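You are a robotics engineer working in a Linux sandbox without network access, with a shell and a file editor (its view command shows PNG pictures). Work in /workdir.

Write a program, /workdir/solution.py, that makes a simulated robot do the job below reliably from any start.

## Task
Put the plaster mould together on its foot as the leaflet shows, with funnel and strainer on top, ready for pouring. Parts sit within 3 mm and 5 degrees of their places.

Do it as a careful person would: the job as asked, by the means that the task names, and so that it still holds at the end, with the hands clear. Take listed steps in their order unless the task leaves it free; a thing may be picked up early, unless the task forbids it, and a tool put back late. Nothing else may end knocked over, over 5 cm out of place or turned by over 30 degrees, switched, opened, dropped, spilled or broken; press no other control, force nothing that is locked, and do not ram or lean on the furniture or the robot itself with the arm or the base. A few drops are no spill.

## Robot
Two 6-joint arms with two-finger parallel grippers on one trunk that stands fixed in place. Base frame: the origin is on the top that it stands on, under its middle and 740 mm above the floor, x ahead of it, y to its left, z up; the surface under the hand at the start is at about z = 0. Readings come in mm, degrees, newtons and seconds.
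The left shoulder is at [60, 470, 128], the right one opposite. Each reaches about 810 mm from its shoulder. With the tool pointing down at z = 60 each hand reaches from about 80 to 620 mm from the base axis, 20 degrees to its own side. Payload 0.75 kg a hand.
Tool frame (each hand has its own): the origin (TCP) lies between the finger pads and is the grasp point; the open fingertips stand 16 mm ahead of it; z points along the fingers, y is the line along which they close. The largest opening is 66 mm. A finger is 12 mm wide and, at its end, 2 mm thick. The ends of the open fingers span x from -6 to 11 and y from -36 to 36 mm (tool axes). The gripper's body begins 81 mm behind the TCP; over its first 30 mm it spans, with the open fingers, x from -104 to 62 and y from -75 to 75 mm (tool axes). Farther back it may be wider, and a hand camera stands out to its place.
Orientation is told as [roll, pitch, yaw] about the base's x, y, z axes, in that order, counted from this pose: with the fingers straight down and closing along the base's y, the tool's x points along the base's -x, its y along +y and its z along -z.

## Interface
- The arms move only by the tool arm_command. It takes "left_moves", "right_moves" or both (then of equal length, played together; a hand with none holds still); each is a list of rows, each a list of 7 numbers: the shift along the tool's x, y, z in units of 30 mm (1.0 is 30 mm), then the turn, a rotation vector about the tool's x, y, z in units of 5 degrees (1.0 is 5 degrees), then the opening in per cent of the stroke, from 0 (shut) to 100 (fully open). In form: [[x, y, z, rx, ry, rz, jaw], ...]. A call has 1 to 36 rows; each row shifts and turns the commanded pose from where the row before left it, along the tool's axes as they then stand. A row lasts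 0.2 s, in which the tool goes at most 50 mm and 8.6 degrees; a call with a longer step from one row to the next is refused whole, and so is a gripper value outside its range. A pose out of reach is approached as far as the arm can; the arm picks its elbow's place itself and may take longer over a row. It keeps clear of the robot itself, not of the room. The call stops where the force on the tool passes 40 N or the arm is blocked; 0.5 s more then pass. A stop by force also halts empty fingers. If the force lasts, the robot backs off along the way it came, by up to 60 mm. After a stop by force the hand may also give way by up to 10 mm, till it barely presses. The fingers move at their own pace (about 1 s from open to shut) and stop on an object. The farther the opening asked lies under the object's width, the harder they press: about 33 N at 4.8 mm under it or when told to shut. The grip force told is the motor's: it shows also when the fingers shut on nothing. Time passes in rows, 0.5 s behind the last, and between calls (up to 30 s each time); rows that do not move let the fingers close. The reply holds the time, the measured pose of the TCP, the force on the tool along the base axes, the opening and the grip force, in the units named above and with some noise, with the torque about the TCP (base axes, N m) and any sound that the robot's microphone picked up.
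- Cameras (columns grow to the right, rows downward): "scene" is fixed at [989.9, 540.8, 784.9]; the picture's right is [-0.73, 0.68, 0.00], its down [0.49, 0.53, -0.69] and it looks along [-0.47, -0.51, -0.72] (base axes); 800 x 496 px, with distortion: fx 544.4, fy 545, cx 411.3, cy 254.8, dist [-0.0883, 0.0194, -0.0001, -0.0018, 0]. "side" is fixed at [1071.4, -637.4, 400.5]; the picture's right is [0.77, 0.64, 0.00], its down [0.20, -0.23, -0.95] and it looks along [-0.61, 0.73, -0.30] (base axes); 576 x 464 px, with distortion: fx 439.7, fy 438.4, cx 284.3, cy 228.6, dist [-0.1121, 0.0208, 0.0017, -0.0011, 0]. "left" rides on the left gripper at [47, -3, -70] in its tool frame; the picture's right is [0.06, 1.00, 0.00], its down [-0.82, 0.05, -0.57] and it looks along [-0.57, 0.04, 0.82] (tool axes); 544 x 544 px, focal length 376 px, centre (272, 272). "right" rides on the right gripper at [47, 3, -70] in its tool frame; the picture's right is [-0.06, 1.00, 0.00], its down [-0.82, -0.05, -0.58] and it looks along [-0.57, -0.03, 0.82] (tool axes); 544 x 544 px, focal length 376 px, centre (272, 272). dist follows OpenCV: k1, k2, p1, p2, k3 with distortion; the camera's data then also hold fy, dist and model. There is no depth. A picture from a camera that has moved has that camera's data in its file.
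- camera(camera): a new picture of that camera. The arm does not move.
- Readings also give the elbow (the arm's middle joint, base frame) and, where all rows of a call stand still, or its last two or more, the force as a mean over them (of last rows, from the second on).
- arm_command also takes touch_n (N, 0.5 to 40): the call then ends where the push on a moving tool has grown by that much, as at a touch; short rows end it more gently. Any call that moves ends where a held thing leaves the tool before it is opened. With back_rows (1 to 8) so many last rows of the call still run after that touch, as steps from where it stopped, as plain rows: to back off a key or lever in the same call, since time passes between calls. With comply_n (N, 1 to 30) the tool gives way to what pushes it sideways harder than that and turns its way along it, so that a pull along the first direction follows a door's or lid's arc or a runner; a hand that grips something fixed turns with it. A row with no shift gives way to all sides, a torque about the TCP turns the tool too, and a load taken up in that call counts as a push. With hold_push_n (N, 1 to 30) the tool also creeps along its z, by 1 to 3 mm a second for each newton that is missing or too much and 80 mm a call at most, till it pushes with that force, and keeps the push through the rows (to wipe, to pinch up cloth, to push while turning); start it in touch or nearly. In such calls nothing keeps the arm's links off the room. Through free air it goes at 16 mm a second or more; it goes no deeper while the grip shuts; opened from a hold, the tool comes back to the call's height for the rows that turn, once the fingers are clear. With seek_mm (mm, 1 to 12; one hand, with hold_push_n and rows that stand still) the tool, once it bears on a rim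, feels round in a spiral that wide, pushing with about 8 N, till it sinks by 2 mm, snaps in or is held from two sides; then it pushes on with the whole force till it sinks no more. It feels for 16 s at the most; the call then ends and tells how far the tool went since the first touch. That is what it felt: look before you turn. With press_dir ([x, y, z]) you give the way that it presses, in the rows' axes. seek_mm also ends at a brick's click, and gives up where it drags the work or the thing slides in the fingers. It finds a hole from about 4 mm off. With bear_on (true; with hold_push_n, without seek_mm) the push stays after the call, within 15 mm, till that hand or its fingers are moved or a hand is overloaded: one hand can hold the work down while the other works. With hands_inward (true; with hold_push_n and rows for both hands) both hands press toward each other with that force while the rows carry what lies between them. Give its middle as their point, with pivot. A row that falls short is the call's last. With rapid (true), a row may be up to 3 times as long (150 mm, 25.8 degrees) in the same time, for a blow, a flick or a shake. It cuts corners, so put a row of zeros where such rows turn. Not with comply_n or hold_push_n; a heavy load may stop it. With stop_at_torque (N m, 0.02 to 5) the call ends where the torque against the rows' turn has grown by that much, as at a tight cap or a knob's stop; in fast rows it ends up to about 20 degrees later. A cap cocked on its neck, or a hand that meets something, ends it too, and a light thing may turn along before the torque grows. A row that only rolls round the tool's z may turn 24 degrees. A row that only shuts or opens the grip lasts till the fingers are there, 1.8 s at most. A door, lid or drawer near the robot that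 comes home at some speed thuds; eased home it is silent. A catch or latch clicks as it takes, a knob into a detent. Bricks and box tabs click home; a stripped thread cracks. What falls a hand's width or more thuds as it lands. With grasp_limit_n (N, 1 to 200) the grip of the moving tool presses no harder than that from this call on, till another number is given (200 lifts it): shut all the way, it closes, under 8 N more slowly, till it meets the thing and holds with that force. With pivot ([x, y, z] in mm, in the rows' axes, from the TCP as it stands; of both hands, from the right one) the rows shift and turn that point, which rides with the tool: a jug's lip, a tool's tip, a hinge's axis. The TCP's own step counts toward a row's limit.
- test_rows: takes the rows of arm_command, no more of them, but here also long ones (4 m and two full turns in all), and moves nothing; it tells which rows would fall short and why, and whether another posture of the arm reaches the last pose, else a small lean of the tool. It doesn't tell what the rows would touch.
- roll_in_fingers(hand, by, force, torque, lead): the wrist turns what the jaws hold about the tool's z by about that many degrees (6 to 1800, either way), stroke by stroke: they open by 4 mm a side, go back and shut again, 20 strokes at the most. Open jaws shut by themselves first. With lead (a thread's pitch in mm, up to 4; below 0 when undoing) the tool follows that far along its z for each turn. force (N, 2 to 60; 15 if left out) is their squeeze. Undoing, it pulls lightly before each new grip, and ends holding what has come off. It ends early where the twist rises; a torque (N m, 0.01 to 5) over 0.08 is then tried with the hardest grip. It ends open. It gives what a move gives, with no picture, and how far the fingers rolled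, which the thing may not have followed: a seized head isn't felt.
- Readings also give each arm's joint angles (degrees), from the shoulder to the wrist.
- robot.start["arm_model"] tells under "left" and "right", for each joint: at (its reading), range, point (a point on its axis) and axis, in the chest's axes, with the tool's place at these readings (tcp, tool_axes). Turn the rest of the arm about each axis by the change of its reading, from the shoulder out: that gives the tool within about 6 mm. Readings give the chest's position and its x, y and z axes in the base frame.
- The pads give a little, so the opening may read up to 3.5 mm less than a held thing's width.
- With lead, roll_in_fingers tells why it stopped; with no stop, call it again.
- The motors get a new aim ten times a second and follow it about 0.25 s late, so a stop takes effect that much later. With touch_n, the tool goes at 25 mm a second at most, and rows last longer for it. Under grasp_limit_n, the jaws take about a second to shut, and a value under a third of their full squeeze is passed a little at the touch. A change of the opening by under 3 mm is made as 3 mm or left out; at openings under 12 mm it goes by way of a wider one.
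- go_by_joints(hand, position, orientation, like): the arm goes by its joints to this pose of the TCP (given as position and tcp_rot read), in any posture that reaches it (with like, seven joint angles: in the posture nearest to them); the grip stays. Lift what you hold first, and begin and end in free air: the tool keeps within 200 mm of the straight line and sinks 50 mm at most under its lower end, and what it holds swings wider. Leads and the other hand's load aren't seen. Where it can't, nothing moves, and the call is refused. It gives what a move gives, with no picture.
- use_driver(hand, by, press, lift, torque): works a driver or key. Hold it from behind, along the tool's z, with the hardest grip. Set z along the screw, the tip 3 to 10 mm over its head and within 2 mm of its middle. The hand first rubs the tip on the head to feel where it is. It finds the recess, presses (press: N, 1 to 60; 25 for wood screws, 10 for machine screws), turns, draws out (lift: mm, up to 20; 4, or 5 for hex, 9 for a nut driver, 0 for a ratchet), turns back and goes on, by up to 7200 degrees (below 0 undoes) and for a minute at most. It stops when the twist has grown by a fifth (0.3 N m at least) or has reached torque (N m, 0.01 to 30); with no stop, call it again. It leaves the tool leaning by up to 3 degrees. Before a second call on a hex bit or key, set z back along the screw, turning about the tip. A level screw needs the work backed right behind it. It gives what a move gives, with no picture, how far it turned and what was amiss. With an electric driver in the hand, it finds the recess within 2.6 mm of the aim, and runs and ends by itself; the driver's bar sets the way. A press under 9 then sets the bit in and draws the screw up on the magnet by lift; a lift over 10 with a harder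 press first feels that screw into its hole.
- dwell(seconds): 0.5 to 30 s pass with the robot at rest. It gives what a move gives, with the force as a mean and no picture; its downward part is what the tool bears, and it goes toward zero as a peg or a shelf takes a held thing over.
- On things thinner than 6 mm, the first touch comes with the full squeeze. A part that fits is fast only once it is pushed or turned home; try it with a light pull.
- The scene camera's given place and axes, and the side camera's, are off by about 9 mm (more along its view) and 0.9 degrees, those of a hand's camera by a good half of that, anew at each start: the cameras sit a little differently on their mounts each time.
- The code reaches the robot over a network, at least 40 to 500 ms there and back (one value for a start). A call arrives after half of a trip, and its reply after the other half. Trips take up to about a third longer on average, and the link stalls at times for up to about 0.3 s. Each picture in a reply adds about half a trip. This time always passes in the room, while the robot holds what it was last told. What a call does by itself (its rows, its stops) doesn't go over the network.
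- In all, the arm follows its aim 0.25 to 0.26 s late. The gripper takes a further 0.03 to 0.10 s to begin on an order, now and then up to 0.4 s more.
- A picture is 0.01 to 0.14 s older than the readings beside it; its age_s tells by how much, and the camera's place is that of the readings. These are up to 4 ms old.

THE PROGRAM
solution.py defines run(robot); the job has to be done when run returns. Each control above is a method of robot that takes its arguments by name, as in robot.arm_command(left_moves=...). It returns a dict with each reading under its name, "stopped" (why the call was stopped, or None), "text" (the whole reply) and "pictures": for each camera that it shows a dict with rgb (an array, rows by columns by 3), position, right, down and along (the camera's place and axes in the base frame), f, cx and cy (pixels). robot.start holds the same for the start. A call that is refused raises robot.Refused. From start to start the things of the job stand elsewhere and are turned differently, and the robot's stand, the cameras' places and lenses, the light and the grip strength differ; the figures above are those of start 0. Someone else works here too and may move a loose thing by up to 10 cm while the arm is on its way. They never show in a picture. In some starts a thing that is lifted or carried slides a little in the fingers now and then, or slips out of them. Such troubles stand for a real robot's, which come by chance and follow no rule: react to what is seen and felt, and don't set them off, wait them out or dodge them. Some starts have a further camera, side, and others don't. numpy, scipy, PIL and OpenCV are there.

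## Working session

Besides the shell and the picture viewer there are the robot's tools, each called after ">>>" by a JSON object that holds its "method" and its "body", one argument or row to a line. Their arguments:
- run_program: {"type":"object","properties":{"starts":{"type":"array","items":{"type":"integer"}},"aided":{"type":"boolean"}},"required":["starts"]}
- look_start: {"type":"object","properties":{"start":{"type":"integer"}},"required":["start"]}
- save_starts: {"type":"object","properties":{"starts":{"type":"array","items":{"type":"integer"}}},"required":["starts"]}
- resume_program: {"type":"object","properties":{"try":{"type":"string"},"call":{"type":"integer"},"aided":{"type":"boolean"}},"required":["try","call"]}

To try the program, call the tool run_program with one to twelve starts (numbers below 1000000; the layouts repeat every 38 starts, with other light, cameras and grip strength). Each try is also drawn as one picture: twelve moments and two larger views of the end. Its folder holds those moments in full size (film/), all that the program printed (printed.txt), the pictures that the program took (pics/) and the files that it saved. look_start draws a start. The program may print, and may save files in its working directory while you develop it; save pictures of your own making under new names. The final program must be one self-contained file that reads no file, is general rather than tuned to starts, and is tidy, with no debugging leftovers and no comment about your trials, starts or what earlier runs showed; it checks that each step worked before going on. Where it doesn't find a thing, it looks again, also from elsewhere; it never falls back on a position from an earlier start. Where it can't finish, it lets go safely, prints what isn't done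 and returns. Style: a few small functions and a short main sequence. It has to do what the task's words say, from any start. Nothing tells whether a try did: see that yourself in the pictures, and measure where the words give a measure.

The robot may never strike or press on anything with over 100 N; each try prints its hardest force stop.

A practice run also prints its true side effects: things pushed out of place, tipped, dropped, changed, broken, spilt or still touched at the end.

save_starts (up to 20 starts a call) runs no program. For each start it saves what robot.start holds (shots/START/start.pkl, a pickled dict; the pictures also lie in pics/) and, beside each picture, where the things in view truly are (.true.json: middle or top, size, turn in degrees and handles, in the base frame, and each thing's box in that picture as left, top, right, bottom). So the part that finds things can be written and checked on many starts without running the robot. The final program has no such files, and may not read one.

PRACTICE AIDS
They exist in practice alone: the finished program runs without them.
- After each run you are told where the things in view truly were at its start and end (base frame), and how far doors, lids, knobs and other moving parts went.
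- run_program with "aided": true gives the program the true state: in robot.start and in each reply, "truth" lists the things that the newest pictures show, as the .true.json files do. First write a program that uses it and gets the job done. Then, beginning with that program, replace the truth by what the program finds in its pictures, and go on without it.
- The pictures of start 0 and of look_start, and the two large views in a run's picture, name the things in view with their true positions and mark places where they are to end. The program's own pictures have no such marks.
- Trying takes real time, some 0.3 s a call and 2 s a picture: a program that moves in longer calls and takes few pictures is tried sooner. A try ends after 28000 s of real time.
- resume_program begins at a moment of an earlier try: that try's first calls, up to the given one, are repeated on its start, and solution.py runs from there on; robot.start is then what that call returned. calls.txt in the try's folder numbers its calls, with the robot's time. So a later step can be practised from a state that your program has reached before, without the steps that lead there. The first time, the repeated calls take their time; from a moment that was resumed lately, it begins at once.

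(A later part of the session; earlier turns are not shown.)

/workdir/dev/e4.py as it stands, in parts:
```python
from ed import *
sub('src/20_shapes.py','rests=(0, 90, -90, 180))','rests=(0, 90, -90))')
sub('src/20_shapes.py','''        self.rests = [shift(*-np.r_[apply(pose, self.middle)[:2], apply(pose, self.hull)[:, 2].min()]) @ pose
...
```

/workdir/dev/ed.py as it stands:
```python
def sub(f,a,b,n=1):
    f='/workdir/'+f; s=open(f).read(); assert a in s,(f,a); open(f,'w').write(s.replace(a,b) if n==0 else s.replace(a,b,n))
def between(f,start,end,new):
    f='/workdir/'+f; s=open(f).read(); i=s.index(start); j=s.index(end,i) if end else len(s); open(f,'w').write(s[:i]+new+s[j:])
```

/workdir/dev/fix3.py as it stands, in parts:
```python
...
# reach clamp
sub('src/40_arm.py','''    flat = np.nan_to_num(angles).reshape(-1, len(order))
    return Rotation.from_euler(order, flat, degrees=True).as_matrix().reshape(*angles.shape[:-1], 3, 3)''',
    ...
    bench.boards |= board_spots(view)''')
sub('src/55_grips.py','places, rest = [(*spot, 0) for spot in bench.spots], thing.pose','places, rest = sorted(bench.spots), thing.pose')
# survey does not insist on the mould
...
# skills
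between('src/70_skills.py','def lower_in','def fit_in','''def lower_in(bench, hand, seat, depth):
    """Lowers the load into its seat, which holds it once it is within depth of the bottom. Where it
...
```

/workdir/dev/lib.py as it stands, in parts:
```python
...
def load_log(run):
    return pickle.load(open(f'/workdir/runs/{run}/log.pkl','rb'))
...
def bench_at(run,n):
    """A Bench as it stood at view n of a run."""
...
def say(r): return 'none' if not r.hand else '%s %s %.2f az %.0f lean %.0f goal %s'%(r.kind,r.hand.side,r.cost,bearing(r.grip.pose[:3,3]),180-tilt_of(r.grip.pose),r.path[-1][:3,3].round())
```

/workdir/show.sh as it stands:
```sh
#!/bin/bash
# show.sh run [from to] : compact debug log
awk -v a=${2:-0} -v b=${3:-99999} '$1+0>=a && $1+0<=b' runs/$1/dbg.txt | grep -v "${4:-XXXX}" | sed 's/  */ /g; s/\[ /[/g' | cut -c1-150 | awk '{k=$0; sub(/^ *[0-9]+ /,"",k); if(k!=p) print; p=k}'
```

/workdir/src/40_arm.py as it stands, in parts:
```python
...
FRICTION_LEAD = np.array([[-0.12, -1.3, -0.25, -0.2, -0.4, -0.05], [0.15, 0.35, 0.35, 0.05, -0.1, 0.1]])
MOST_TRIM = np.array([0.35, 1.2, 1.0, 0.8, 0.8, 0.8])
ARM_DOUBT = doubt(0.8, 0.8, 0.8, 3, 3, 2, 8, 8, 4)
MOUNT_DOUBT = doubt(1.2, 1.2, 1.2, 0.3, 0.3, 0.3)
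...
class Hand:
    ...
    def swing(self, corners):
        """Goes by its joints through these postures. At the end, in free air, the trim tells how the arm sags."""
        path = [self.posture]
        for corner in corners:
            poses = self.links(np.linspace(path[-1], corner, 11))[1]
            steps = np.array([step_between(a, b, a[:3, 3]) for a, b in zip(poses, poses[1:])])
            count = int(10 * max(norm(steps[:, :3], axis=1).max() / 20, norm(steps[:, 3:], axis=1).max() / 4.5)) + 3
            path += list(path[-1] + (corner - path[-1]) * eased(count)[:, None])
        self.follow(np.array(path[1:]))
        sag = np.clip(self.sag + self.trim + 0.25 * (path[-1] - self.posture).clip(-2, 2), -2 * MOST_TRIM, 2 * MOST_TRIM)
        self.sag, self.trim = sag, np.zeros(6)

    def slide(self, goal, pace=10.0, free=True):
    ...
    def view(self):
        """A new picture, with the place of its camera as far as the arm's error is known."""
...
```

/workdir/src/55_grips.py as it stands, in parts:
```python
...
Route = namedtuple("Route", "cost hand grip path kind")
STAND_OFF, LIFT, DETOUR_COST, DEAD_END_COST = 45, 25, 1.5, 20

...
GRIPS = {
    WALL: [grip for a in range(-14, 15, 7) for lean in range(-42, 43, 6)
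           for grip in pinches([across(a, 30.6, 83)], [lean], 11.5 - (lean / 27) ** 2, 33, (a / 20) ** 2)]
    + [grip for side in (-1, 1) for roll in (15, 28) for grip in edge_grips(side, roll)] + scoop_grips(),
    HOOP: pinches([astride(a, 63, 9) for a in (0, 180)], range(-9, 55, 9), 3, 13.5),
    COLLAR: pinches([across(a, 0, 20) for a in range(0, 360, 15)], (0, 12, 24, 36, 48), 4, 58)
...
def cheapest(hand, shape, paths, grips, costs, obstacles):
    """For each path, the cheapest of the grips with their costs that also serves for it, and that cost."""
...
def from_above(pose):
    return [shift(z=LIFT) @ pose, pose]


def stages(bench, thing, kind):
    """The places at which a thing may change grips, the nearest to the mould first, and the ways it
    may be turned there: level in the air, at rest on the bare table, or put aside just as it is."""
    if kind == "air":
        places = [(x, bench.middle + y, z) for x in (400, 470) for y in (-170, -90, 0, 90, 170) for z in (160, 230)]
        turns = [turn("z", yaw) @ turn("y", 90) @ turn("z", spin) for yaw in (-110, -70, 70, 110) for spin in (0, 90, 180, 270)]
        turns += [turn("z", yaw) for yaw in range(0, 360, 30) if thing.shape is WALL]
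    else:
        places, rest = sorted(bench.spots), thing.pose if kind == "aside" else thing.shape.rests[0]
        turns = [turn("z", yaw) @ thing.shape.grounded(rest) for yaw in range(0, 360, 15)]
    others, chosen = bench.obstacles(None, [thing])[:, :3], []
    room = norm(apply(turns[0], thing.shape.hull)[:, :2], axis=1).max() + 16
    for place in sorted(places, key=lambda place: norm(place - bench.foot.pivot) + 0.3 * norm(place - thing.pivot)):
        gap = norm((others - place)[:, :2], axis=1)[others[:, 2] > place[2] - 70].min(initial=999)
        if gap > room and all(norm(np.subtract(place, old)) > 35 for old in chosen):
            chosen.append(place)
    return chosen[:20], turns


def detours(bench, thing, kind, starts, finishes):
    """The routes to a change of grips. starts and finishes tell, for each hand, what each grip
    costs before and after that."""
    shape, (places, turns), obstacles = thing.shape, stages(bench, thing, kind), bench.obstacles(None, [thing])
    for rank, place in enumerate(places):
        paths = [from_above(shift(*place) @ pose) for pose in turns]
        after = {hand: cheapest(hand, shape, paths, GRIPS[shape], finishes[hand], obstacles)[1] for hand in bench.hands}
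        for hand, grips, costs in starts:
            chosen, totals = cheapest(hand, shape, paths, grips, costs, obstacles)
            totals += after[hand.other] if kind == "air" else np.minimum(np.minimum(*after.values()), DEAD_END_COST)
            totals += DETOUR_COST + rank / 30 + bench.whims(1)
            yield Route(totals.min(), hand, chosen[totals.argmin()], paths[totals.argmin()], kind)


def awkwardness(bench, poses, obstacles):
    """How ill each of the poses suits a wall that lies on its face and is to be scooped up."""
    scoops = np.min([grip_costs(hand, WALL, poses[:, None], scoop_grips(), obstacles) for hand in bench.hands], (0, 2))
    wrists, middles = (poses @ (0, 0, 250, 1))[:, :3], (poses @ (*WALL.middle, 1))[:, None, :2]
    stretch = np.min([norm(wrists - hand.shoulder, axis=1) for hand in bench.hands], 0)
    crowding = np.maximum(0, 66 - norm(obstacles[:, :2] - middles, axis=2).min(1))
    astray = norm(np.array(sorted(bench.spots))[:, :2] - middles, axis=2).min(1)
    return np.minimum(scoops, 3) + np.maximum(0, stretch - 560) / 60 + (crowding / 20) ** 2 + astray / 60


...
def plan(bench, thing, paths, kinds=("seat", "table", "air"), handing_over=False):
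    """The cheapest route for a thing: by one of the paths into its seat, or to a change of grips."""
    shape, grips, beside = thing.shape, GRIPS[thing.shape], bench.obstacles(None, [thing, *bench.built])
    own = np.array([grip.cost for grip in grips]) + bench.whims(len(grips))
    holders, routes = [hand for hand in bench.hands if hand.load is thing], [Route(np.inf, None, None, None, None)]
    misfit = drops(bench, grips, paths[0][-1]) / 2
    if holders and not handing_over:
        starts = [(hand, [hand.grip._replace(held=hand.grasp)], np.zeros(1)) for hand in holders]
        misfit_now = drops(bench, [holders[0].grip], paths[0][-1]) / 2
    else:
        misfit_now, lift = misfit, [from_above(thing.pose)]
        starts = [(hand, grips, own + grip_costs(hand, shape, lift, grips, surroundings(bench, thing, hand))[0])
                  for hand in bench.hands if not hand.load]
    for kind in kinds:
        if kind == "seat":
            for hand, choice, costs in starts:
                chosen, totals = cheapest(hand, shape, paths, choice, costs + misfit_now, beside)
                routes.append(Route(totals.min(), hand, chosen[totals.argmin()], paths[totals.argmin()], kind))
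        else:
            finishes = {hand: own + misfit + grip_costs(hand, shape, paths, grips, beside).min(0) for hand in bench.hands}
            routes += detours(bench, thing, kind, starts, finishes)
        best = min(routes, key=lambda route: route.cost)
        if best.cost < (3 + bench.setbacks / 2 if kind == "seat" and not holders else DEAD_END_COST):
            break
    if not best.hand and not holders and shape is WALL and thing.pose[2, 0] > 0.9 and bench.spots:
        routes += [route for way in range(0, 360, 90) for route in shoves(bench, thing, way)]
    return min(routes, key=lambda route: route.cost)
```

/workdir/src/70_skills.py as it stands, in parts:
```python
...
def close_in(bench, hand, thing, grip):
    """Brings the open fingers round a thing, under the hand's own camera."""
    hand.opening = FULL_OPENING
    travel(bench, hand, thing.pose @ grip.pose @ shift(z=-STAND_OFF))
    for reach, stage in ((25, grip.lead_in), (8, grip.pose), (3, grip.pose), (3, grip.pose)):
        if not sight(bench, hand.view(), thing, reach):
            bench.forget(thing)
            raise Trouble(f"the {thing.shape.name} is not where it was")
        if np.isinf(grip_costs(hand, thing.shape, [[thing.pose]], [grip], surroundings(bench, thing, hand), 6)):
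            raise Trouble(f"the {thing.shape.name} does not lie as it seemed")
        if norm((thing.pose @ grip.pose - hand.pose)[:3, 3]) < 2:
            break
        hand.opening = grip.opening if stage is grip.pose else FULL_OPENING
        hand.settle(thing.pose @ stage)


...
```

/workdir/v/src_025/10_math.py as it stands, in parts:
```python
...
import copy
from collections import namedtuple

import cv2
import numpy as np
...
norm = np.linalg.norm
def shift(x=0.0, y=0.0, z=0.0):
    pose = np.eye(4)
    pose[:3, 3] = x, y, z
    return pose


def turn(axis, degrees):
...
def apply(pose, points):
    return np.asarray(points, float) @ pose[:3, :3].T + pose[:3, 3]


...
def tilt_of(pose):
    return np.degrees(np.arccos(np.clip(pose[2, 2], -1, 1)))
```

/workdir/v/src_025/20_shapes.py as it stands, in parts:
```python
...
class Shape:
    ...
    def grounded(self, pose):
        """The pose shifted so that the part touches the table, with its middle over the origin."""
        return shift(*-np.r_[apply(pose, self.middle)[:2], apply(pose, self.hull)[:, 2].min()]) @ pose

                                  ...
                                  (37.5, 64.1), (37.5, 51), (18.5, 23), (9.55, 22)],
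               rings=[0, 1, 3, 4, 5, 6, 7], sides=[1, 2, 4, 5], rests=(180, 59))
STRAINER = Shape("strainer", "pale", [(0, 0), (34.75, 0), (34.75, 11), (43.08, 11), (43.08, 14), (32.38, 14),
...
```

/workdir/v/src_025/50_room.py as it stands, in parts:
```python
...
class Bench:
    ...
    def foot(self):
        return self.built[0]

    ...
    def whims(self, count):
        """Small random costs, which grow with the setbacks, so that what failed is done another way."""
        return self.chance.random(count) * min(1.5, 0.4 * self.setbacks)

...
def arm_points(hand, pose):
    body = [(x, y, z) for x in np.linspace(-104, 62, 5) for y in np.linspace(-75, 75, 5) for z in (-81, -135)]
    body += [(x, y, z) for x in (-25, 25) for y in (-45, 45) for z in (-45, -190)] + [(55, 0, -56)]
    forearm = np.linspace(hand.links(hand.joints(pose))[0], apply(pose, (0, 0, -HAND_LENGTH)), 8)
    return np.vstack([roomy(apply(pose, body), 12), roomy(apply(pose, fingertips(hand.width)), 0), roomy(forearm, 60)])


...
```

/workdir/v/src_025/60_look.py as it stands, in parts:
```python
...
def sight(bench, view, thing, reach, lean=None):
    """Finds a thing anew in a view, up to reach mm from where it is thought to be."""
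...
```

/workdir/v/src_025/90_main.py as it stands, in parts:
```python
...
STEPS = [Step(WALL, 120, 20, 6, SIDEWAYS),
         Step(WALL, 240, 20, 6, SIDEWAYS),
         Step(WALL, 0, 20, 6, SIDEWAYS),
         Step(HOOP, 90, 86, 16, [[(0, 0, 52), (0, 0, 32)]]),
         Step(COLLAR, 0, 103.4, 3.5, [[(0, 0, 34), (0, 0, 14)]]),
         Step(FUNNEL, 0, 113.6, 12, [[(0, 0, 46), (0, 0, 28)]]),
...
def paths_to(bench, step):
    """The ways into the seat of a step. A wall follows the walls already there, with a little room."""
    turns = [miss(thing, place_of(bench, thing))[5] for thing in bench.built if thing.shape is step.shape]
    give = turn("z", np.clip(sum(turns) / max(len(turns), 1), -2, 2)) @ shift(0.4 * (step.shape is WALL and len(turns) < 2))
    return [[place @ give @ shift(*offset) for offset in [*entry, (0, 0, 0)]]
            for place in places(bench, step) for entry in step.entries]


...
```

```bash
cd /workdir && rm -rf v/src_026 && cp -r src v/src_026 && python - <<'E'
import sys; sys.path.insert(0,'dev')
from ed import *
f='src/40_arm.py'
sub(f,"MOST_TRIM = np.array([0.35, 1.2, 1.0, 0.8, 0.8, 0.8])\n","MOST_TRIM, MOST_SAG = np.array([[0.5, 2.2, 3.0, 1.0, 1.8, 1.0], [0.7, 2.4, 2.0, 1.6, 1.6, 1.6]])\n")
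sub(f,"""        sag = np.clip(self.sag + self.trim + 0.25 * (path[-1] - self.posture).clip(-2, 2), -2 * MOST_TRIM, 2 * MOST_TRIM)
        self.sag, self.trim = sag, np.zeros(6)
""","""        self.sag = np.clip(self.sag + self.trim + 0.25 * (path[-1] - self.posture).clip(-2, 2), -MOST_SAG, MOST_SAG)
        self.trim = np.zeros(6)
""")
f='src/55_grips.py'
between(f,"def stages(","def awkwardness(",'''def stages(bench, thing, kind):
    """The poses in which a thing may change grips, the nearest to the mould first: level or upright
    in the air, at rest on the bare table, or put aside in any way."""
    shape = thing.shape
    if kind == "air":
        places = [(x, bench.middle + y, z) for x in (400, 470) for y in (-170, -90, 0, 90, 170) for z in (160, 230)]
        turns = [turn("z", yaw) @ turn("y", 90) @ turn("z", spin) for yaw in (-110, -70, 70, 110) for spin in (0, 90, 180, 270)]
        turns += [turn("z", yaw) for yaw in range(0, 360, 30)]
    else:
        places, rests = sorted(bench.spots), [thing.pose, np.eye(4), *shape.rests] if kind == "aside" else shape.rests[:1]
        turns = [turn("z", yaw) @ shape.grounded(rest) for rest in rests for yaw in range(0, 360, 15 * len(rests))]
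    others, chosen = bench.obstacles(None, [thing])[:, :3], []
    room = norm(apply(turns[0], shape.hull)[:, :2], axis=1).max() + 16
    for place in sorted(places, key=lambda place: norm(place - bench.foot.pivot) + 0.3 * norm(place - thing.pivot)):
        gap = norm((others - place)[:, :2], axis=1)[others[:, 2] > place[2] - 70].min(initial=999)
        if gap > room and all(norm(np.subtract(place, old)) > 35 for old in chosen):
            chosen.append(place)
    return [shift(*place) @ pose for place in chosen[:20] for pose in turns]


def onward(route, shape, finishes, obstacles):
    """What it costs to take a shape on from the end of a route. finishes tells, for each hand, what
    each grip costs from there."""
    if route.kind == "air":
        taker, giver = route.hand.other, arm_points(route.hand, route.path[-1] @ route.grip.held)
        return cheapest(taker, shape, [route.path], GRIPS[shape], finishes[taker], np.vstack([obstacles, giver]))[1][0]
    return min(DEAD_END_COST, *(cheapest(hand, shape, [route.path], GRIPS[shape], costs, obstacles)[1][0]
                                for hand, costs in finishes.items()))


def detour(bench, thing, kind, starts, finishes):
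    """The cheapest route to a change of grips. starts holds each hand's grips and what they cost so far."""
    paths, obstacles = [from_above(pose) for pose in stages(bench, thing, kind)], bench.obstacles(None, [thing])
    extra = DETOUR_COST + np.linspace(0, 0.7, len(paths)) + bench.whims(len(paths))
    best, routes = NO_ROUTE, []
    for hand, grips, costs in starts if paths else ():
        chosen, totals = cheapest(hand, thing.shape, paths, grips, costs, obstacles)
        routes += [Route(cost, hand, grip, path, kind) for cost, grip, path in zip(totals + extra, chosen, paths)]
    for route in sorted(routes, key=cost_of):
        if route.cost + min(DEAD_END_COST, *(costs.min() for costs in finishes.values())) < best.cost:
            best = min(best, route._replace(cost=route.cost + onward(route, thing.shape, finishes, obstacles)), key=cost_of)
    return best


''')
sub(f,"STAND_OFF, LIFT,","NO_ROUTE, cost_of = Route(np.inf, None, None, None, None), attrgetter(\"cost\")\nSTAND_OFF, LIFT,")
sub(f,"[Route(np.inf, None, None, None, None)]\n    misfit","[NO_ROUTE]\n    misfit")
sub(f,"routes += detours(bench, thing, kind, starts, finishes)","routes.append(detour(bench, thing, kind, starts, finishes))")
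sub(f,"key=lambda route: route.cost","key=cost_of",0)
sub('src/10_math.py',"from collections import namedtuple\n","from collections import namedtuple\nfrom operator import attrgetter\n")
E
cat > dev/t40.py <<'E'
from lib import *
run='026_start102'
L=load_log(run)
for call in (236,252,346):
    n=[e['n'] for e in L if e['call']<=call][-1]
    b=bench_at(run,n); th=[h.load for h in b.hands if h.load][0]
    paths=paths_to(b,STEPS[5])
    for kinds in (("seat","table","air"),("table","air"),("table","aside")):
        t0=time.time(); r=plan(b,th,paths,kinds); print(call,n,kinds,say(r),r.hand and 'tilt %.0f'%tilt_of(r.path[-1]),'%.1fs'%(time.time()-t0))
E
cd dev && python t40.py; cat t9.py
```

```text
236 81 ('seat', 'table', 'air') air left 4.75 az 90 lean 180 goal [470.  85. 230.] tilt 90 1.1s
236 81 ('table', 'air') air left 4.75 az 90 lean 180 goal [470.  85. 230.] tilt 90 1.1s
236 81 ('table', 'aside') aside left 21.54 az 90 lean 180 goal [420. 200.  64.] tilt 179 0.8s
252 86 ('seat', 'table', 'air') seat right 0.90 az 134 lean 48 goal [473.  85. 114.] tilt 0 0.0s
252 86 ('table', 'air') air right 4.44 az 134 lean 48 goal [400. -85. 160.] tilt 0 0.6s
252 86 ('table', 'aside') aside right 2.55 az 134 lean 48 goal [380. -20.   0.] tilt 0 0.7s
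346 111 ('seat', 'table', 'air') seat right 1.15 az -166 lean 48 goal [473.  85. 114.] tilt 0 0.0s
346 111 ('table', 'air') air right 4.44 az -166 lean 48 goal [400. -85. 160.] tilt 0 0.6s
346 111 ('table', 'aside') aside right 2.62 az -166 lean 48 goal [420. -40.   0.] tilt 0 0.6s
from lib import *
class Rb: pass
for s in map(int,sys.argv[1:]):
    rb=Rb();rb.start=start(s);b=Bench(rb);T=tthings(truth(s),False);b.things=T
    b.built=[t for t in T if t.shape is FOOT];b.foot.pose=shift(*b.foot.pose[:3,3]);b.middle=b.foot.pose[1,3]
    b.spots=[(x,y,0) for x in range(340,620,20) for y in range(-560,561,20) if abs(y-b.middle)<120]
    for h in b.hands:
        p=home(h);h.reading=dict(h.reading);h.reading[h.side+'_position']=p[:3,3];h.reading[h.side+'_tcp_rot']=Rotation.from_matrix(p[:3,:3]*[-1,1,-1]).as_euler('xyz',degrees=True)
    print(s,b.middle,end=': ')
    for st in STEPS:
        sh=st.shape
        P=paths_to(b,st);t=min([t for t in b.things if t.shape is sh and t not in b.built],key=lambda t:norm(t.pivot-b.foot.pivot));t0=time.time()
        try: r=plan(b,t,P);print(sh.name[:3],r.kind,r.hand.side[0],'%.1f'%r.cost,'' if r.kind=='seat' else r.path[-1][:3,3].round(),'%.0fs'%(time.time()-t0),end=' | ')
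        except Trouble as e: print(e,end=' | ')
        t.pose=P[0][-1];t.step=st;b.built.append(t)
    print()
```

```bash
cd /workdir && python - <<'E'
import sys; sys.path.insert(0,'dev')
from ed import *
sub('src/20_shapes.py',"rests=(180, 59))","rests=(180, 59, 0))")
E
cd dev && python t9.py 0 1 3 11 18 26 35 27 16 2>&1 | cut -c1-330
```

```text
0 40.0: wal table r 2.4 [351. -68.   0.] 1s | wal table r 2.3 [410. -60.   0.] 1s | wal table r 3.3 [354. -75.   0.] 1s | hoo seat l 0.1  0s | col seat l 0.6  0s | fun air l 3.4 [400. 210. 160.] 5s | str seat l 0.8  0s | 
1 90.0: wal table r 1.8 [330.  20.   0.] 1s | wal table r 1.9 [381.  -1.   0.] 1s | wal table r 2.7 [330. -20.   0.] 1s | hoo seat l 0.0  0s | col seat l 0.2  0s | fun air l 4.5 [470.  90. 230.] 6s | str seat l 0.4  0s | 
3 -58.0: wal seat r 0.4  0s | wal seat r 0.4  0s | wal table r 3.0 [ 370. -160.    0.] 2s | hoo seat l 2.2  0s | col seat l 2.0  0s | fun air l 2.2 [400. 112. 160.] 3s | str seat l 2.5  0s | 
11 -60.0: wal seat r 0.4  0s | wal seat r 0.3  0s | wal seat r 1.3  0s | hoo seat l 2.2  0s | col seat l 2.0  0s | fun air l 2.2 [400. 110. 160.] 3s | str seat l 2.9  0s | 
18 90.0: wal table r 1.7 [330.  20.   0.] 2s | wal table r 2.0 [381.  -1.   0.] 1s | wal table r 3.1 [345. -46.   0.] 1s | hoo seat l 0.0  0s | col seat l 0.2  0s | fun air l 4.5 [470.  90. 230.] 6s | str seat l 0.4  0s | 
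26 90.0: wal table r 1.8 [330.  20.   0.] 1s | wal table r 1.9 [381.  -1.   0.] 1s | wal table r 2.8 [330.  20.   0.] 1s | hoo seat l 0.0  0s | col seat l 0.2  0s | fun air l 4.5 [470.  90. 230.] 6s | str seat l 1.1  0s | 
35 90.0: wal table r 1.7 [330.  20.   0.] 2s | wal table r 2.4 [430. -20.   0.] 1s | wal table r 2.7 [330.  20.   0.] 2s | hoo seat l 0.0  0s | col seat l 0.2  0s | fun air l 4.5 [470.  90. 230.] 6s | str seat l 0.9  0s | 
27 -10.0: wal seat r 2.0  0s | wal seat r 1.9  0s | wal seat r 2.0  0s | hoo seat l 0.9  0s | col seat l 1.4  0s | fun air l 2.9 [470. 160. 160.] 4s | str seat l 1.4  0s | 
16 -10.0: wal seat r 2.0  0s | wal seat r 1.9  0s | wal seat r 2.0  0s | hoo seat l 0.9  0s | col seat l 1.4  0s | fun air l 2.9 [470. 160. 160.] 4s | str seat l 1.4  0s | 
```

```bash
cd /workdir && ./show.sh 026_start111 560 760 "jaw\|built" | head -70
```

```text
 571 sight 76 funnel 0.79 moved [1.6 0.9 1.4 0.5 -0.2 -0. ] est-true [-1.9 -0.5 -0.1] yaw 0.0 truetilt 180
 574 sight 77 funnel 0.77 moved [-0.3 -0.1 -0.2 0.1 0. 0. ] est-true [-2.3 -0.6 -0.3] yaw 0.0 truetilt 180
 576 sight 78 funnel 0.75 moved [0.2 -0.3 0. 0.1 -0. 0. ] est-true [-2.1 -0.9 -0.3] yaw 0.0 truetilt 180
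 581 sight 79 funnel 0.72 moved [-1. -0.5 0.8 0. 0. -0. ] est-true [-2.1 -1. -0.6] yaw 0.0 truetilt 180
 581 PLAN funnel air left cost 4.51 grip az 90 lean 180 goal [470. 94. 230.] yaw -20.0 tilt 90.0 call 230
 602 PLAN funnel seat right cost 2.91 grip az 44 lean 48 goal [468.3 94. 113.6] yaw 135.0 tilt 0.0 call 232
 602 TROUBLE no clear way for the right arm call 232
 608 sight 80 funnel 0.80 moved [0.5 0.1 -0.3 -0.1 0. 0.1] est-true [-0.4 0.5 -1.9] yaw 0.0 truetilt 91
 611 PLAN funnel air left cost 4.64 grip az 90 lean 180 goal [400. 4. 230.] yaw -20.0 tilt 90.0 call 236
 634 PLAN funnel seat right cost 2.97 grip az 76 lean 48 goal [468.3 94. 113.6] yaw -150.0 tilt 0.0 call 240
 645 sight 81 funnel 0.75 moved [0.1 0.9 3. 0.5 -0.2 -0.3] est-true [0.6 1.6 -0.9] yaw 0.0 truetilt 91
 650 sight 82 funnel 0.78 moved [0.2 -0.4 0.6 0.1 -0. -0.1] est-true [0.8 1.1 -1.3] yaw 0.0 truetilt 91
 652 sight 83 funnel 0.86 moved [0.2 -0.6 0.9 0.5 -0.2 -0.1] est-true [1. 0.6 -0.3] yaw 0.0 truetilt 91
 659 sight 84 funnel 0.85 moved [0.8 0.3 0.7 -0.9 0.3 0.7] est-true [0.4 1.7 -1.4] yaw 0.0 truetilt 90
 659 PLAN funnel seat right cost 0.94 grip az 76 lean 48 goal [468.3 94. 113.6] yaw -150.0 tilt 0.0 call 253
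 696 locate 85 left [-0.3 -0.4 0.2 2.8 -0.7 1.2 -6.7 -3. -3.1] [0.67, 0.7, 0.76, 0.71, 0.67, 0.52]
 696 sight 86 funnel 0.64 moved [-2.2 -1.1 -6.1 1.1 -0.9 0. ] est-true [-1.3 -0.8 -1.3] yaw 0.0 truetilt 2
 696 at [-2.3 3. 157.9] yaw -149.5 tilt 2.2 w 4.1 trim [0. 0.1 0.2 0.1 0.1 -0.1]
 700 sight 87 funnel 0.65 moved [0.5 0.1 2.6 0.4 -0.3 -0. ] est-true [-1.2 -0.3 -0.7] yaw 0.0 truetilt 0
 700 at [0.9 0.8 142.4] yaw -149.9 tilt 0.3 w 4.0 trim [0. -0.1 0.2 -0.1 0. 0.1]
 704 sight 88 funnel 0.69 moved [0.7 -0.1 0.4 0. -0. -0. ] est-true [-0.7 -0.6 -0.5] yaw 0.0 truetilt 0
 704 at [0.4 0.5 113.6] yaw -149.8 tilt 0.3 w 4.0 trim [0. -0.1 0.2 -0.1 0. 0.1]
 710 PLAN strainer seat left cost 0.36 grip az 0 lean 18 goal [468.3 94. 167. ] yaw 90.0 tilt 0.0 call 269
 717 sight 91 strainer 0.53 moved [3. 1.9 2.1 -0.6 -1.6 -0.3] est-true [29.8 38.4 5.3] yaw -171.1 truetilt 12
 721 sight 92 strainer 0.52 moved [0.1 -0.1 0.3 0.6 -0.2 -0.3] est-true [29.9 38.2 5.6] yaw -171.4 truetilt 12
 726 sight 93 strainer 0.46 moved [0.1 -0.3 -0.3 0.3 0.1 0.5] est-true [30. 37.9 5.3] yaw -171.0 truetilt 12
 729 TROUBLE the strainer is not in the fingers call 280
 749 survey 94 left [-0.4 -0.4 0.1 2.8 -0.7 1.2 -6. -2.7 -2.9] ['foot', 'hoop', 'funnel', 'collar', 'wall', 'wall', 'wall', 'strainer']
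 749 foot [468.3 94. 0. ] yaw 0.0 tilt 0.0 0.66 est-true [0. 0. -0.1] yaw 0.0 truetilt 0
 749 strainer [316.8 475.6 3.9] yaw -133.6 tilt 9.9 0.74 est-true [-2. -1.3 -2.6] yaw 0.4 truetilt 12
 749 PLAN strainer seat left cost 2.54 grip az -0 lean 9 goal [468.3 94. 167. ] yaw 90.0 tilt 0.0 call 288
```

```bash
cd /workdir && cat > dev/t41.py <<'E'
import glob,re,collections,numpy as np
S=collections.defaultdict(list)
for f in sorted(glob.glob('/workdir/runs/02[3-6]_start*/dbg.txt')):
    L=open(f).read().split('\n')
    for i,l in enumerate(L):
        if 'PLAN' in l and i+1<len(L) and ' sight' in L[i+1]:
            for k in range(1,5):
                if ' sight' not in L[i+k]: break
                m=re.search(r'sight (\d+) (\w+) ([\d.]+) moved.*est-true \[([^\]]*)\]',L[i+k])
                if m:
                    e=np.linalg.norm(np.array(m.group(4).split(),float))
                    S[m.group(2),k==1].append((float(m.group(3)),round(e),f.split('/')[-2][:3]+f.split('/')[-2][9:],m.group(1)))
for k,v in sorted(S.items()):
    v.sort(); print(k,len(v),'med %.2f'%v[len(v)//2][0],[x[:3] for x in v[:9]])
E
python dev/t41.py
```

```text
('collar', False) 66 med 0.83 [(0.58, 1, '026102'), (0.59, 2, '02426'), (0.59, 7, '02535'), (0.61, 4, '026111'), (0.62, 2, '026103'), (0.69, 5, '026103'), (0.69, 6, '026101'), (0.7, 2, '026103'), (0.73, 1, '02317')]
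('collar', True) 34 med 0.86 [(0.6, 6, '026101'), (0.65, 2, '026103'), (0.68, 2, '026103'), (0.73, 1, '02317'), (0.78, 2, '02428'), (0.8, 1, '02320'), (0.8, 2, '026103'), (0.8, 3, '02532'), (0.81, 1, '026104')]
('funnel', False) 144 med 0.81 [(0.73, 1, '02317'), (0.73, 2, '02320'), (0.73, 2, '026103'), (0.73, 2, '026112'), (0.73, 3, '02320'), (0.73, 5, '02324'), (0.74, 2, '02323'), (0.74, 2, '02536'), (0.74, 2, '026103')]
('funnel', True) 68 med 0.83 [(0.75, 2, '026111'), (0.76, 2, '02536'), (0.76, 4, '026102'), (0.77, 3, '02425'), (0.77, 3, '026102'), (0.78, 2, '026103'), (0.78, 2, '026112'), (0.79, 2, '026111'), (0.8, 1, '02317')]
('hoop', False) 76 med 0.73 [(0.4, 6, '02321'), (0.61, 1, '02317'), (0.63, 3, '02425'), (0.65, 5, '02321'), (0.67, 1, '026109'), (0.67, 2, '026112'), (0.67, 4, '02428'), (0.68, 1, '02317'), (0.68, 2, '026104')]
('hoop', True) 34 med 0.74 [(0.34, 29, '02321'), (0.42, 6, '02321'), (0.61, 6, '02321'), (0.62, 3, '02428'), (0.68, 1, '026109'), (0.68, 2, '026104'), (0.69, 1, '02317'), (0.71, 3, '02532'), (0.71, 3, '026105')]
('strainer', False) 89 med 0.73 [(0.46, 49, '026111'), (0.52, 49, '026111'), (0.61, 4, '02317'), (0.61, 10, '026101'), (0.62, 3, '02317'), (0.63, 2, '02425'), (0.64, 3, '02537'), (0.64, 4, '026111'), (0.65, 2, '02317')]
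('strainer', True) 49 med 0.77 [(0.38, 14, '026109'), (0.39, 12, '026101'), (0.53, 49, '026111'), (0.62, 12, '02536'), (0.63, 2, '02317'), (0.68, 3, '02425'), (0.68, 9, '026101'), (0.69, 2, '02426'), (0.7, 3, '026106')]
('wall', False) 292 med 0.81 [(0.65, 2, '026104'), (0.67, 1, '02426'), (0.67, 2, '026111'), (0.67, 3, '026112'), (0.67, 3, '026112'), (0.69, 1, '02426'), (0.69, 2, '026103'), (0.69, 2, '026104'), (0.69, 4, '02536')]
('wall', True) 188 med 0.81 [(0.1, 83, '02580'), (0.11, 86, '02320'), (0.12, 75, '026107'), (0.13, 66, '026109'), (0.16, 67, '02430'), (0.18, 56, '02324'), (0.67, 3, '02535'), (0.69, 2, '02317'), (0.69, 3, '026104')]
```

```bash
cd /workdir && python - <<'E'
import sys; sys.path.insert(0,'dev')
from ed import *
sub('src/70_skills.py',"        if not sight(bench, hand.view(), thing, reach):\n            bench.forget","        if not sight(bench, hand.view(), thing, reach) or thing.score < 0.56 - 0.04 * bench.setbacks:\n            bench.forget")
E
./mk.sh
```

```text
(no output)
```

>>> {"method": "run_program", "body": {
  "starts": [102,103,115,132,133,130],
  "aided": true
}}

```text
start 102: the program ran to its end; ended at 883 s after 354 calls; force stops 0; side effects: none; picture: runs/027_start102/film.png
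truly, at the start (base frame, mm): mould foot middle [470.0, 90.0, 15.0], turned 90.0 degrees; mould wall middle [569.0, -300.0, 55.0], turned -94.0 degrees; mould wall middle [497.0, -149.0, 55.0], turned -170.0 degrees; mould wall middle [394.0, -247.0, 55.0], turned 50.0 degrees; mould hoop middle [590.0, 345.0, 19.0], turned 100.0 degrees; pouring collar middle [510.0, 450.0, 25.0], turned 90.0 degrees; slip funnel middle [460.0, 325.0, 42.0], turned 180.0 degrees; slip strainer middle [301.0, 432.0, 13.0], turned -86.0 degrees; mould leaflet middle [160.0, 112.0, 133.0], turned 89.0 degrees; mould fittings board middle [495.0, 380.0, 5.0], turned 90.0 degrees; mould wall board middle [495.0, -200.0, 5.0], turned 90.0 degrees
truly, at the end (base frame, mm): mould foot middle [470.0, 89.0, 15.0], turned 90.0 degrees; mould wall middle [499.0, 90.0, 65.0], turned -61.0 degrees; mould wall middle [455.0, 114.0, 65.0], turned 59.0 degrees; mould wall middle [457.0, 64.0, 65.0], turned 179.0 degrees; mould hoop middle [472.0, 90.0, 95.0], turned 90.0 degrees; pouring collar middle [471.0, 89.0, 119.0], turned 150.0 degrees; slip funnel middle [470.0, 89.0, 146.0], turned 31.0 degrees; slip strainer middle [471.0, 116.0, 178.0], turned 89.0 degrees; mould fittings board middle [495.0, 380.0, 5.0], turned 90.0 degrees; mould wall board middle [495.0, -200.0, 5.0], turned 90.0 degrees; mould leaflet middle [160.0, 112.0, 133.0], turned 89.0 degrees
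Trouble: the funnel cannot be brought over its seat
The mould is ready for pouring.

start 103: the program ran to its end; ended at 643 s after 267 calls; force stops 0; side effects: none; picture: runs/027_start103/film.png
truly, at the start (base frame, mm): mould foot middle [470.0, -10.0, 15.0], turned 90.0 degrees; mould wall middle [563.0, -413.0, 55.0], turned -165.0 degrees; mould wall middle [497.0, -249.0, 55.0], turned -170.0 degrees; mould wall middle [394.0, -347.0, 55.0], turned 50.0 degrees; mould hoop middle [590.0, 245.0, 19.0], turned 100.0 degrees; pouring collar middle [510.0, 350.0, 25.0], turned 90.0 degrees; slip funnel middle [460.0, 225.0, 42.0], turned 180.0 degrees; slip strainer middle [342.0, 355.0, 21.0], turned 93.0 degrees; mould leaflet middle [160.0, 3.0, 133.0], turned 89.0 degrees; mould fittings board middle [495.0, 280.0, 5.0], turned 90.0 degrees; mould wall board middle [495.0, -300.0, 5.0], turned 90.0 degrees
truly, at the end (base frame, mm): mould foot middle [470.0, -10.0, 15.0], turned 90.0 degrees; mould wall middle [499.0, -8.0, 65.0], turned -60.0 degrees; mould wall middle [455.0, 14.0, 65.0], turned 60.0 degrees; mould wall middle [458.0, -36.0, 65.0], turned -179.0 degrees; mould hoop middle [471.0, -10.0, 95.0], turned 90.0 degrees; pouring collar middle [470.0, -10.0, 119.0], turned 89.0 degrees; slip funnel middle [471.0, -10.0, 146.0], turned 11.0 degrees; slip strainer middle [471.0, 16.0, 178.0], turned 91.0 degrees; mould wall board middle [495.0, -300.0, 5.0], turned 90.0 degrees; mould fittings board middle [495.0, 280.0, 5.0], turned 90.0 degrees
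The mould is ready for pouring.

start 115: the program ran to its end; ended at 1203 s after 333 calls; force stops 0; side effects: none; picture: runs/027_start115/film.png
truly, at the start (base frame, mm): mould foot middle [470.0, 90.0, 15.0], turned 90.0 degrees; mould wall middle [520.0, -300.0, 55.0], turned 70.0 degrees; mould wall middle [497.0, -149.0, 55.0], turned -170.0 degrees; mould wall middle [394.0, -247.0, 55.0], turned 50.0 degrees; mould hoop middle [590.0, 345.0, 19.0], turned 100.0 degrees; pouring collar middle [510.0, 450.0, 25.0], turned 90.0 degrees; slip funnel middle [460.0, 325.0, 42.0], turned 180.0 degrees; slip strainer middle [328.0, 452.0, 19.0], turned 111.0 degrees; mould leaflet middle [170.0, 103.0, 133.0], turned 91.0 degrees; mould wall board middle [495.0, -200.0, 5.0], turned 90.0 degrees; mould fittings board middle [495.0, 380.0, 5.0], turned 90.0 degrees
truly, at the end (base frame, mm): mould foot middle [470.0, 90.0, 15.0], turned 90.0 degrees; mould wall middle [309.0, -59.0, 20.0], turned -47.0 degrees; mould wall middle [454.0, 114.0, 65.0], turned 59.0 degrees; mould wall middle [457.0, 64.0, 65.0], turned 178.0 degrees; mould hoop middle [590.0, 345.0, 19.0], turned 100.0 degrees; pouring collar middle [510.0, 450.0, 25.0], turned 90.0 degrees; slip funnel middle [460.0, 325.0, 42.0], turned 180.0 degrees; slip strainer middle [328.0, 452.0, 19.0], turned 111.0 degrees; mould fittings board middle [495.0, 380.0, 5.0], turned 90.0 degrees; mould wall board middle [495.0, -200.0, 5.0], turned 90.0 degrees; mould leaflet middle [162.0, 105.0, 133.0], turned 89.0 degrees
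Trouble: stopped in row 5 (left hand): the held thing left the tool
Trouble: stopped in row 7 (left hand): the held thing left the tool
Trouble: no wall is to be found
Trouble: no wall is to be found
Not in place: wall, hoop, collar, funnel, strainer

start 132: the program ran to its end; ended at 849 s after 356 calls; force stops 0; side effects: none; picture: runs/027_start132/film.png
truly, at the start (base frame, mm): mould foot middle [470.0, 90.0, 15.0], turned 90.0 degrees; mould wall middle [606.0, -303.0, 55.0], turned 53.0 degrees; mould wall middle [510.0, -299.0, 55.0], turned 78.0 degrees; mould wall middle [394.0, -247.0, 55.0], turned 50.0 degrees; mould hoop middle [590.0, 345.0, 19.0], turned 100.0 degrees; pouring collar middle [510.0, 450.0, 25.0], turned 90.0 degrees; slip funnel middle [460.0, 325.0, 42.0], turned 180.0 degrees; slip strainer middle [332.0, 497.0, 21.0], turned 115.0 degrees; mould leaflet middle [190.0, 90.0, 133.0], turned 90.0 degrees; mould wall board middle [495.0, -200.0, 5.0], turned 90.0 degrees; mould fittings board middle [495.0, 380.0, 5.0], turned 90.0 degrees
truly, at the end (base frame, mm): mould foot middle [470.0, 90.0, 15.0], turned 90.0 degrees; mould wall middle [498.0, 90.0, 65.0], turned -61.0 degrees; mould wall middle [457.0, 64.0, 65.0], turned 179.0 degrees; mould wall middle [455.0, 113.0, 65.0], turned 60.0 degrees; mould hoop middle [470.0, 90.0, 95.0], turned 90.0 degrees; pouring collar middle [471.0, 89.0, 119.0], turned 153.0 degrees; slip funnel middle [470.0, 90.0, 146.0], turned 13.0 degrees; slip strainer middle [470.0, 116.0, 178.0], turned 90.0 degrees; mould fittings board middle [495.0, 380.0, 5.0], turned 90.0 degrees; mould wall board middle [495.0, -200.0, 5.0], turned 90.0 degrees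; mould leaflet middle [190.0, 90.0, 133.0], turned 90.0 degrees
Trouble: stopped in row 6 (right hand): the held thing left the tool
Trouble: stopped in row 1 (right hand): the held thing left the tool
Trouble: stopped in row 5 (right hand): the held thing left the tool
The mould is ready for pouring.

start 133: the program ran to its end; ended at 758 s after 328 calls; force stops 0; side effects: none; picture: runs/027_start133/film.png
truly, at the start (base frame, mm): mould foot middle [473.0, -13.0, 15.0], turned 91.0 degrees; mould wall middle [576.0, -484.0, 20.0], turned 24.0 degrees; mould wall middle [497.0, -249.0, 55.0], turned -170.0 degrees; mould wall middle [394.0, -347.0, 55.0], turned 50.0 degrees; mould hoop middle [619.0, 355.0, 19.0], turned 82.0 degrees; pouring collar middle [510.0, 350.0, 25.0], turned 90.0 degrees; slip funnel middle [460.0, 225.0, 42.0], turned 180.0 degrees; slip strainer middle [404.0, 365.0, 21.0], turned 93.0 degrees; mould leaflet middle [169.0, 16.0, 133.0], turned 92.0 degrees; mould fittings board middle [495.0, 280.0, 5.0], turned 90.0 degrees; mould wall board middle [495.0, -300.0, 5.0], turned 90.0 degrees
truly, at the end (base frame, mm): mould foot middle [473.0, -12.0, 15.0], turned 91.0 degrees; mould wall middle [502.0, -10.0, 65.0], turned -61.0 degrees; mould wall middle [458.0, 14.0, 65.0], turned 59.0 degrees; mould wall middle [460.0, -37.0, 65.0], turned 178.0 degrees; mould hoop middle [474.0, -11.0, 95.0], turned 89.0 degrees; pouring collar middle [474.0, -11.0, 119.0], turned 90.0 degrees; slip funnel middle [474.0, -10.0, 146.0], turned 17.0 degrees; slip strainer middle [474.0, 16.0, 178.0], turned 90.0 degrees; mould wall board middle [495.0, -300.0, 5.0], turned 90.0 degrees; mould fittings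 board middle [495.0, 280.0, 5.0], turned 90.0 degrees
Trouble: the hoop does not lie as it seemed
Trouble: no grip takes the hoop to its place
Trouble: no grip takes the hoop to its place
Trouble: no grip takes the hoop to its place
The mould is ready for pouring.

start 130: the program ran to its end; ended at 1328 s after 622 calls; force stops 0; side effects: none; picture: runs/027_start130/film.png
truly, at the start (base frame, mm): mould foot middle [470.0, -10.0, 15.0], turned 90.0 degrees; mould wall middle [558.0, -479.0, 21.0], turned 159.0 degrees; mould wall middle [497.0, -249.0, 55.0], turned -170.0 degrees; mould wall middle [394.0, -347.0, 55.0], turned 50.0 degrees; mould hoop middle [590.0, 245.0, 19.0], turned 100.0 degrees; pouring collar middle [510.0, 350.0, 25.0], turned 90.0 degrees; slip funnel middle [460.0, 225.0, 42.0], turned 180.0 degrees; slip strainer middle [384.0, 372.0, 21.0], turned 65.0 degrees; mould leaflet middle [173.0, -4.0, 133.0], turned 90.0 degrees; mould fittings board middle [495.0, 280.0, 5.0], turned 90.0 degrees; mould wall board middle [495.0, -300.0, 5.0], turned 90.0 degrees
truly, at the end (base frame, mm): mould foot middle [470.0, -10.0, 15.0], turned 90.0 degrees; mould wall middle [498.0, -9.0, 65.0], turned -57.0 degrees; mould wall middle [453.0, 13.0, 65.0], turned 62.0 degrees; mould wall middle [458.0, -37.0, 65.0], turned -178.0 degrees; mould hoop middle [470.0, -11.0, 95.0], turned 90.0 degrees; pouring collar middle [469.0, -10.0, 119.0], turned 145.0 degrees; slip funnel middle [470.0, -11.0, 146.0], turned -14.0 degrees; slip strainer middle [471.0, 15.0, 178.0], turned 91.0 degrees; mould wall board middle [495.0, -300.0, 5.0], turned 90.0 degrees; mould fittings board middle [495.0, 280.0, 5.0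], turned 90.0 degrees
Trouble: the mould is not where it was
Trouble: the strainer cannot be brought over its seat
Trouble: the strainer cannot be brought over its seat
Trouble: the strainer cannot be brought over its seat
Trouble: the strainer cannot be brought over its seat
Trouble: the strainer cannot be brought over its seat
Trouble: the strainer does not lie as it seemed
Trouble: the strainer cannot be brought over its seat
Trouble: the strainer cannot be brought over its seat
Trouble: the strainer cannot be brought over its seat
The mould is ready for pouring.
```

```bash
cd /workdir && grep -v "jaw\|built\|  at \|^ *[0-9]*     " runs/027_start115/dbg.txt | sed 's/  */ /g; s/\[ /[/g' | cut -c1-170 | awk '$1>280 && $1<620' | head -60; sed -n 18,50p src/35_find.py
```

```text
 284 locate 31 right [-0.3 -0.3 0.5 3.2 1.9 2.1 4.8 1.3 0.3] [0.73, 0.57]
 284 sight 32 wall 0.72 moved [1.7 0.5 -3.9 0.7 0.2 0.6] est-true [1. -0. -0.2] yaw 1.4 truetilt 1
 288 sight 33 wall 0.76 moved [0.6 0.1 4.1 -0.5 -0.4 0.8] est-true [0.6 1.2 -0. ] yaw 2.0 truetilt 1
 293 sight 34 wall 0.76 moved [-0.1 0.2 -0.1 -0. -0.1 0.1] est-true [0.7 0.7 -0.9] yaw 1.9 truetilt 1
 297 sight 35 wall 0.77 moved [0.3 0. 0. 0.3 -0. -0.8] est-true [0.8 0.3 -0.4] yaw 1.3 truetilt 0
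 302 PLAN wall table right cost 2.47 grip az -7 lean 0 goal [330.4 -20. 0. ] yaw 0.0 tilt 0.0 call 113
 315 sight 38 wall 0.78 moved [-2.9 -1.6 1.5 -0.1 0.2 -1.8] est-true [3.7 2.1 -0.1] yaw 1.0 truetilt 0
 317 sight 39 wall 0.77 moved [0.2 0.3 0. 0.1 -0.2 -0. ] est-true [3.9 2.3 -0. ] yaw 1.0 truetilt 0
 320 sight 40 wall 0.78 moved [0.2 -0.2 -0.5 0.1 0.1 -0. ] est-true [4. 2.1 -0.5] yaw 1.0 truetilt 0
 325 sight 41 wall 0.77 moved [0.6 0.8 2.6 -0.2 -0.5 -0.6] est-true [3.6 2. -0.5] yaw 0.4 truetilt 1
 325 PLAN wall table right cost 2.47 grip az -7 lean 0 goal [330.4 -20. 0. ] yaw 0.0 tilt 0.0 call 123
 343 sight 42 wall 0.79 moved [0.8 -1.9 -0.5 -0. 0.1 0. ] est-true [-0.3 -0.3 -0.6] yaw 0.3 truetilt 1
 357 PLAN wall seat left cost 0.79 grip az 5 lean 24 goal [460.2 95.7 20. ] yaw -0.7 tilt 0.0 call 134
 379 sight 43 wall 0.78 moved [0.6 1.2 4. -0.4 0.4 0. ] est-true [0.1 0.3 -0.7] yaw 0.7 truetilt 0
 382 sight 44 wall 0.80 moved [-0. -0.1 -0. -0.1 -0. -0. ] est-true [0.1 0.2 -0.7] yaw 0.7 truetilt 0
 386 sight 45 wall 0.81 moved [-0.1 -0. 0.2 0. -0. -0.1] est-true [-0. 0.1 -0.6] yaw 0.6 truetilt 0
 389 sight 46 wall 0.81 moved [-0.1 0. -0.1 0. 0.1 0. ] est-true [-0.1 0.1 -0.6] yaw 0.7 truetilt 0
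 393 STOPPED arm_command stopped in row 5 (left hand): the held thing left the tool; the commanded pose is now the measured one
 395 TROUBLE stopped in row 5 (left hand): the held thing left the tool call 148
 422 survey 47 right [-0.4 -0.4 0.5 3.1 2. 2.3 5.9 1.7 -0.8] ['foot', 'wall', 'wall', 'funnel', 'strainer', 'collar', 'hoop', 'wall']
 422 PLAN wall seat left cost 0.82 grip az 17 lean 24 goal [460.2 95.7 20. ] yaw -0.7 tilt 0.0 call 157
 441 sight 48 wall 0.81 moved [-2.7 1.1 -2.6 0.9 3.1 -1. ] est-true [-0.6 -0.1 -0.4] yaw 0.7 truetilt 0
 446 sight 49 wall 0.82 moved [-0.1 0.1 0.2 0.4 0.4 0. ] est-true [-0.7 -0.1 -0.1] yaw 0.8 truetilt 0
 449 sight 50 wall 0.89 moved [-0.4 -0.3 -0.4 0.1 0.7 -0. ] est-true [-1.1 -0.3 -0.5] yaw 0.8 truetilt 0
 454 sight 51 wall 0.86 moved [-0.8 1.1 0.2 -0.1 -0.3 1. ] est-true [-0.2 -0.1 0.2] yaw 0.9 truetilt 1
 454 PLAN wall seat left cost 0.00 grip az 17 lean 24 goal [460.2 95.7 20. ] yaw -0.7 tilt 0.0 call 169
 463 STOPPED arm_command stopped in row 7 (left hand): the held thing left the tool; the commanded pose is now the measured one
 465 TROUBLE stopped in row 7 (left hand): the held thing left the tool call 171
 497 survey 52 right [-0.4 -0.4 0.6 3.1 2. 2.3 6.4 1.6 -1. ] ['foot', 'wall', 'wall', 'funnel', 'strainer', 'collar', 'hoop']
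 502 survey 53 right [-0.4 -0.5 0.6 3. 1.9 2.3 6.5 1.4 -1.1] ['foot', 'wall', 'wall', 'funnel', 'strainer', 'collar', 'hoop']
 510 survey 54 right [-0.4 -0.5 0.6 3. 1.9 2.3 6.6 1.4 -1.1] ['foot', 'wall', 'wall', 'funnel', 'strainer', 'collar', 'hoop']
 524 survey 55 left [0.6 0.1 0.1 -0.5 1.6 -0.4 -8. 1. 0. ] ['foot', 'wall', 'wall', 'funnel', 'strainer', 'collar', 'hoop']
 532 survey 56 right [-0.4 -0.4 0.5 3.1 1.9 2.3 6.8 1.4 -0.9] ['foot', 'wall', 'wall', 'funnel', 'strainer', 'collar', 'hoop']
 540 survey 57 left [0.6 0. 0.2 -0.5 1.6 -0.4 -7.9 0.7 -0.3] ['foot', 'wall', 'wall', 'strainer', 'funnel', 'collar', 'hoop']
 549 survey 58 right [-0.4 -0.4 0.5 3.1 1.9 2.3 6.8 1.4 -0.9] ['foot', 'wall', 'wall', 'strainer', 'funnel', 'collar', 'hoop']
 570 survey 59 left [0.6 -0. 0.2 -0.5 1.6 -0.4 -7.9 0.5 -0.5] ['foot', 'wall', 'wall', 'funnel', 'strainer', 'collar', 'hoop']
 579 survey 60 right [-0.4 -0.4 0.5 3.1 1.9 2.3 6.8 1.4 -0.9] ['foot', 'wall', 'wall', 'funnel', 'strainer', 'collar', 'hoop']
 600 survey 61 left [0.7 0.1 0.1 -0.4 1.6 -0.4 -8.3 0.4 -0.2] ['foot', 'wall', 'wall', 'strainer', 'collar', 'funnel', 'hoop']
 610 survey 62 right [-0.4 -0.4 0.6 3.1 1.9 2.3 6.8 1.3 -0.9] ['foot', 'wall', 'wall', 'strainer', 'collar', 'funnel', 'hoop']
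def closed(mask, pixels):
    return ~grown(~grown(mask, pixels), pixels)


def mark_colours(view, middle):
    """Marks the free pixels, which show the work area clear of the fingers, those of them that are
    paler, bluer or redder than the wood, and which wood is the table's and which a board's."""
    grid = np.stack(np.meshgrid(*(np.arange(4, size, 8) for size in view.size)), -1)
    ground = view.ground(grid, 20)
    covered = hidden(ground.reshape(-1, 3), view.pose[:3, 3], grippers_in(view)).reshape(grid.shape[:2])
    free = ~grown(covered, 1) & ((ground[..., :2] > WORK_AREA[0]) & (ground[..., :2] < WORK_AREA[1])).all(-1)
    free &= (ground[..., 0] > LEAFLET_FRONT + 5) | (abs(ground[..., 1] - middle) > LEAFLET_HALF_WIDTH)
    view.free = cv2.resize(free.astype(np.uint8), view.size, interpolation=cv2.INTER_NEAREST) > 0
    log = np.log(cv2.GaussianBlur(view.smooth, (0, 0), 1) + 5)
    blue, red = (tint - np.median(tint[view.free]) for tint in (log[..., 2] - log[..., 0], log[..., 0] - log[..., 1]))
    masks = {"pale": (blue > 0.135) & (blue < 0.62), "blue": blue > 0.62, "red": red > 0.27}
    view.masks = {colour: mask & view.free for colour, mask in masks.items()}
    wood = view.free & ~grown(masks["pale"] | masks["blue"] | masks["red"], 2)
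    purple = cv2.GaussianBlur(log @ (0.4, -1, 0.53), (0, 0), 2)
    view.table = wood & (purple < np.percentile(purple[wood], 25) + 0.045)
    view.board = wood & ~view.table


def silhouette(view, thing):
    pixels = view.project(apply(thing.pose, thing.shape.skin))
    mask = np.zeros(view.rgb.shape[:2], bool)
    mask[tuple(np.round(pixels[view.shows(pixels, 0)]).astype(int).T[::-1])] = True
    return closed(mask, 3)


def in_plain_view(view, thing):
    pixels = view.project(apply(thing.pose, thing.shape.skin))
    return view.shows(pixels).all() and view.free[tuple(pixels.astype(int).T[::-1])].mean() > 0.9
```

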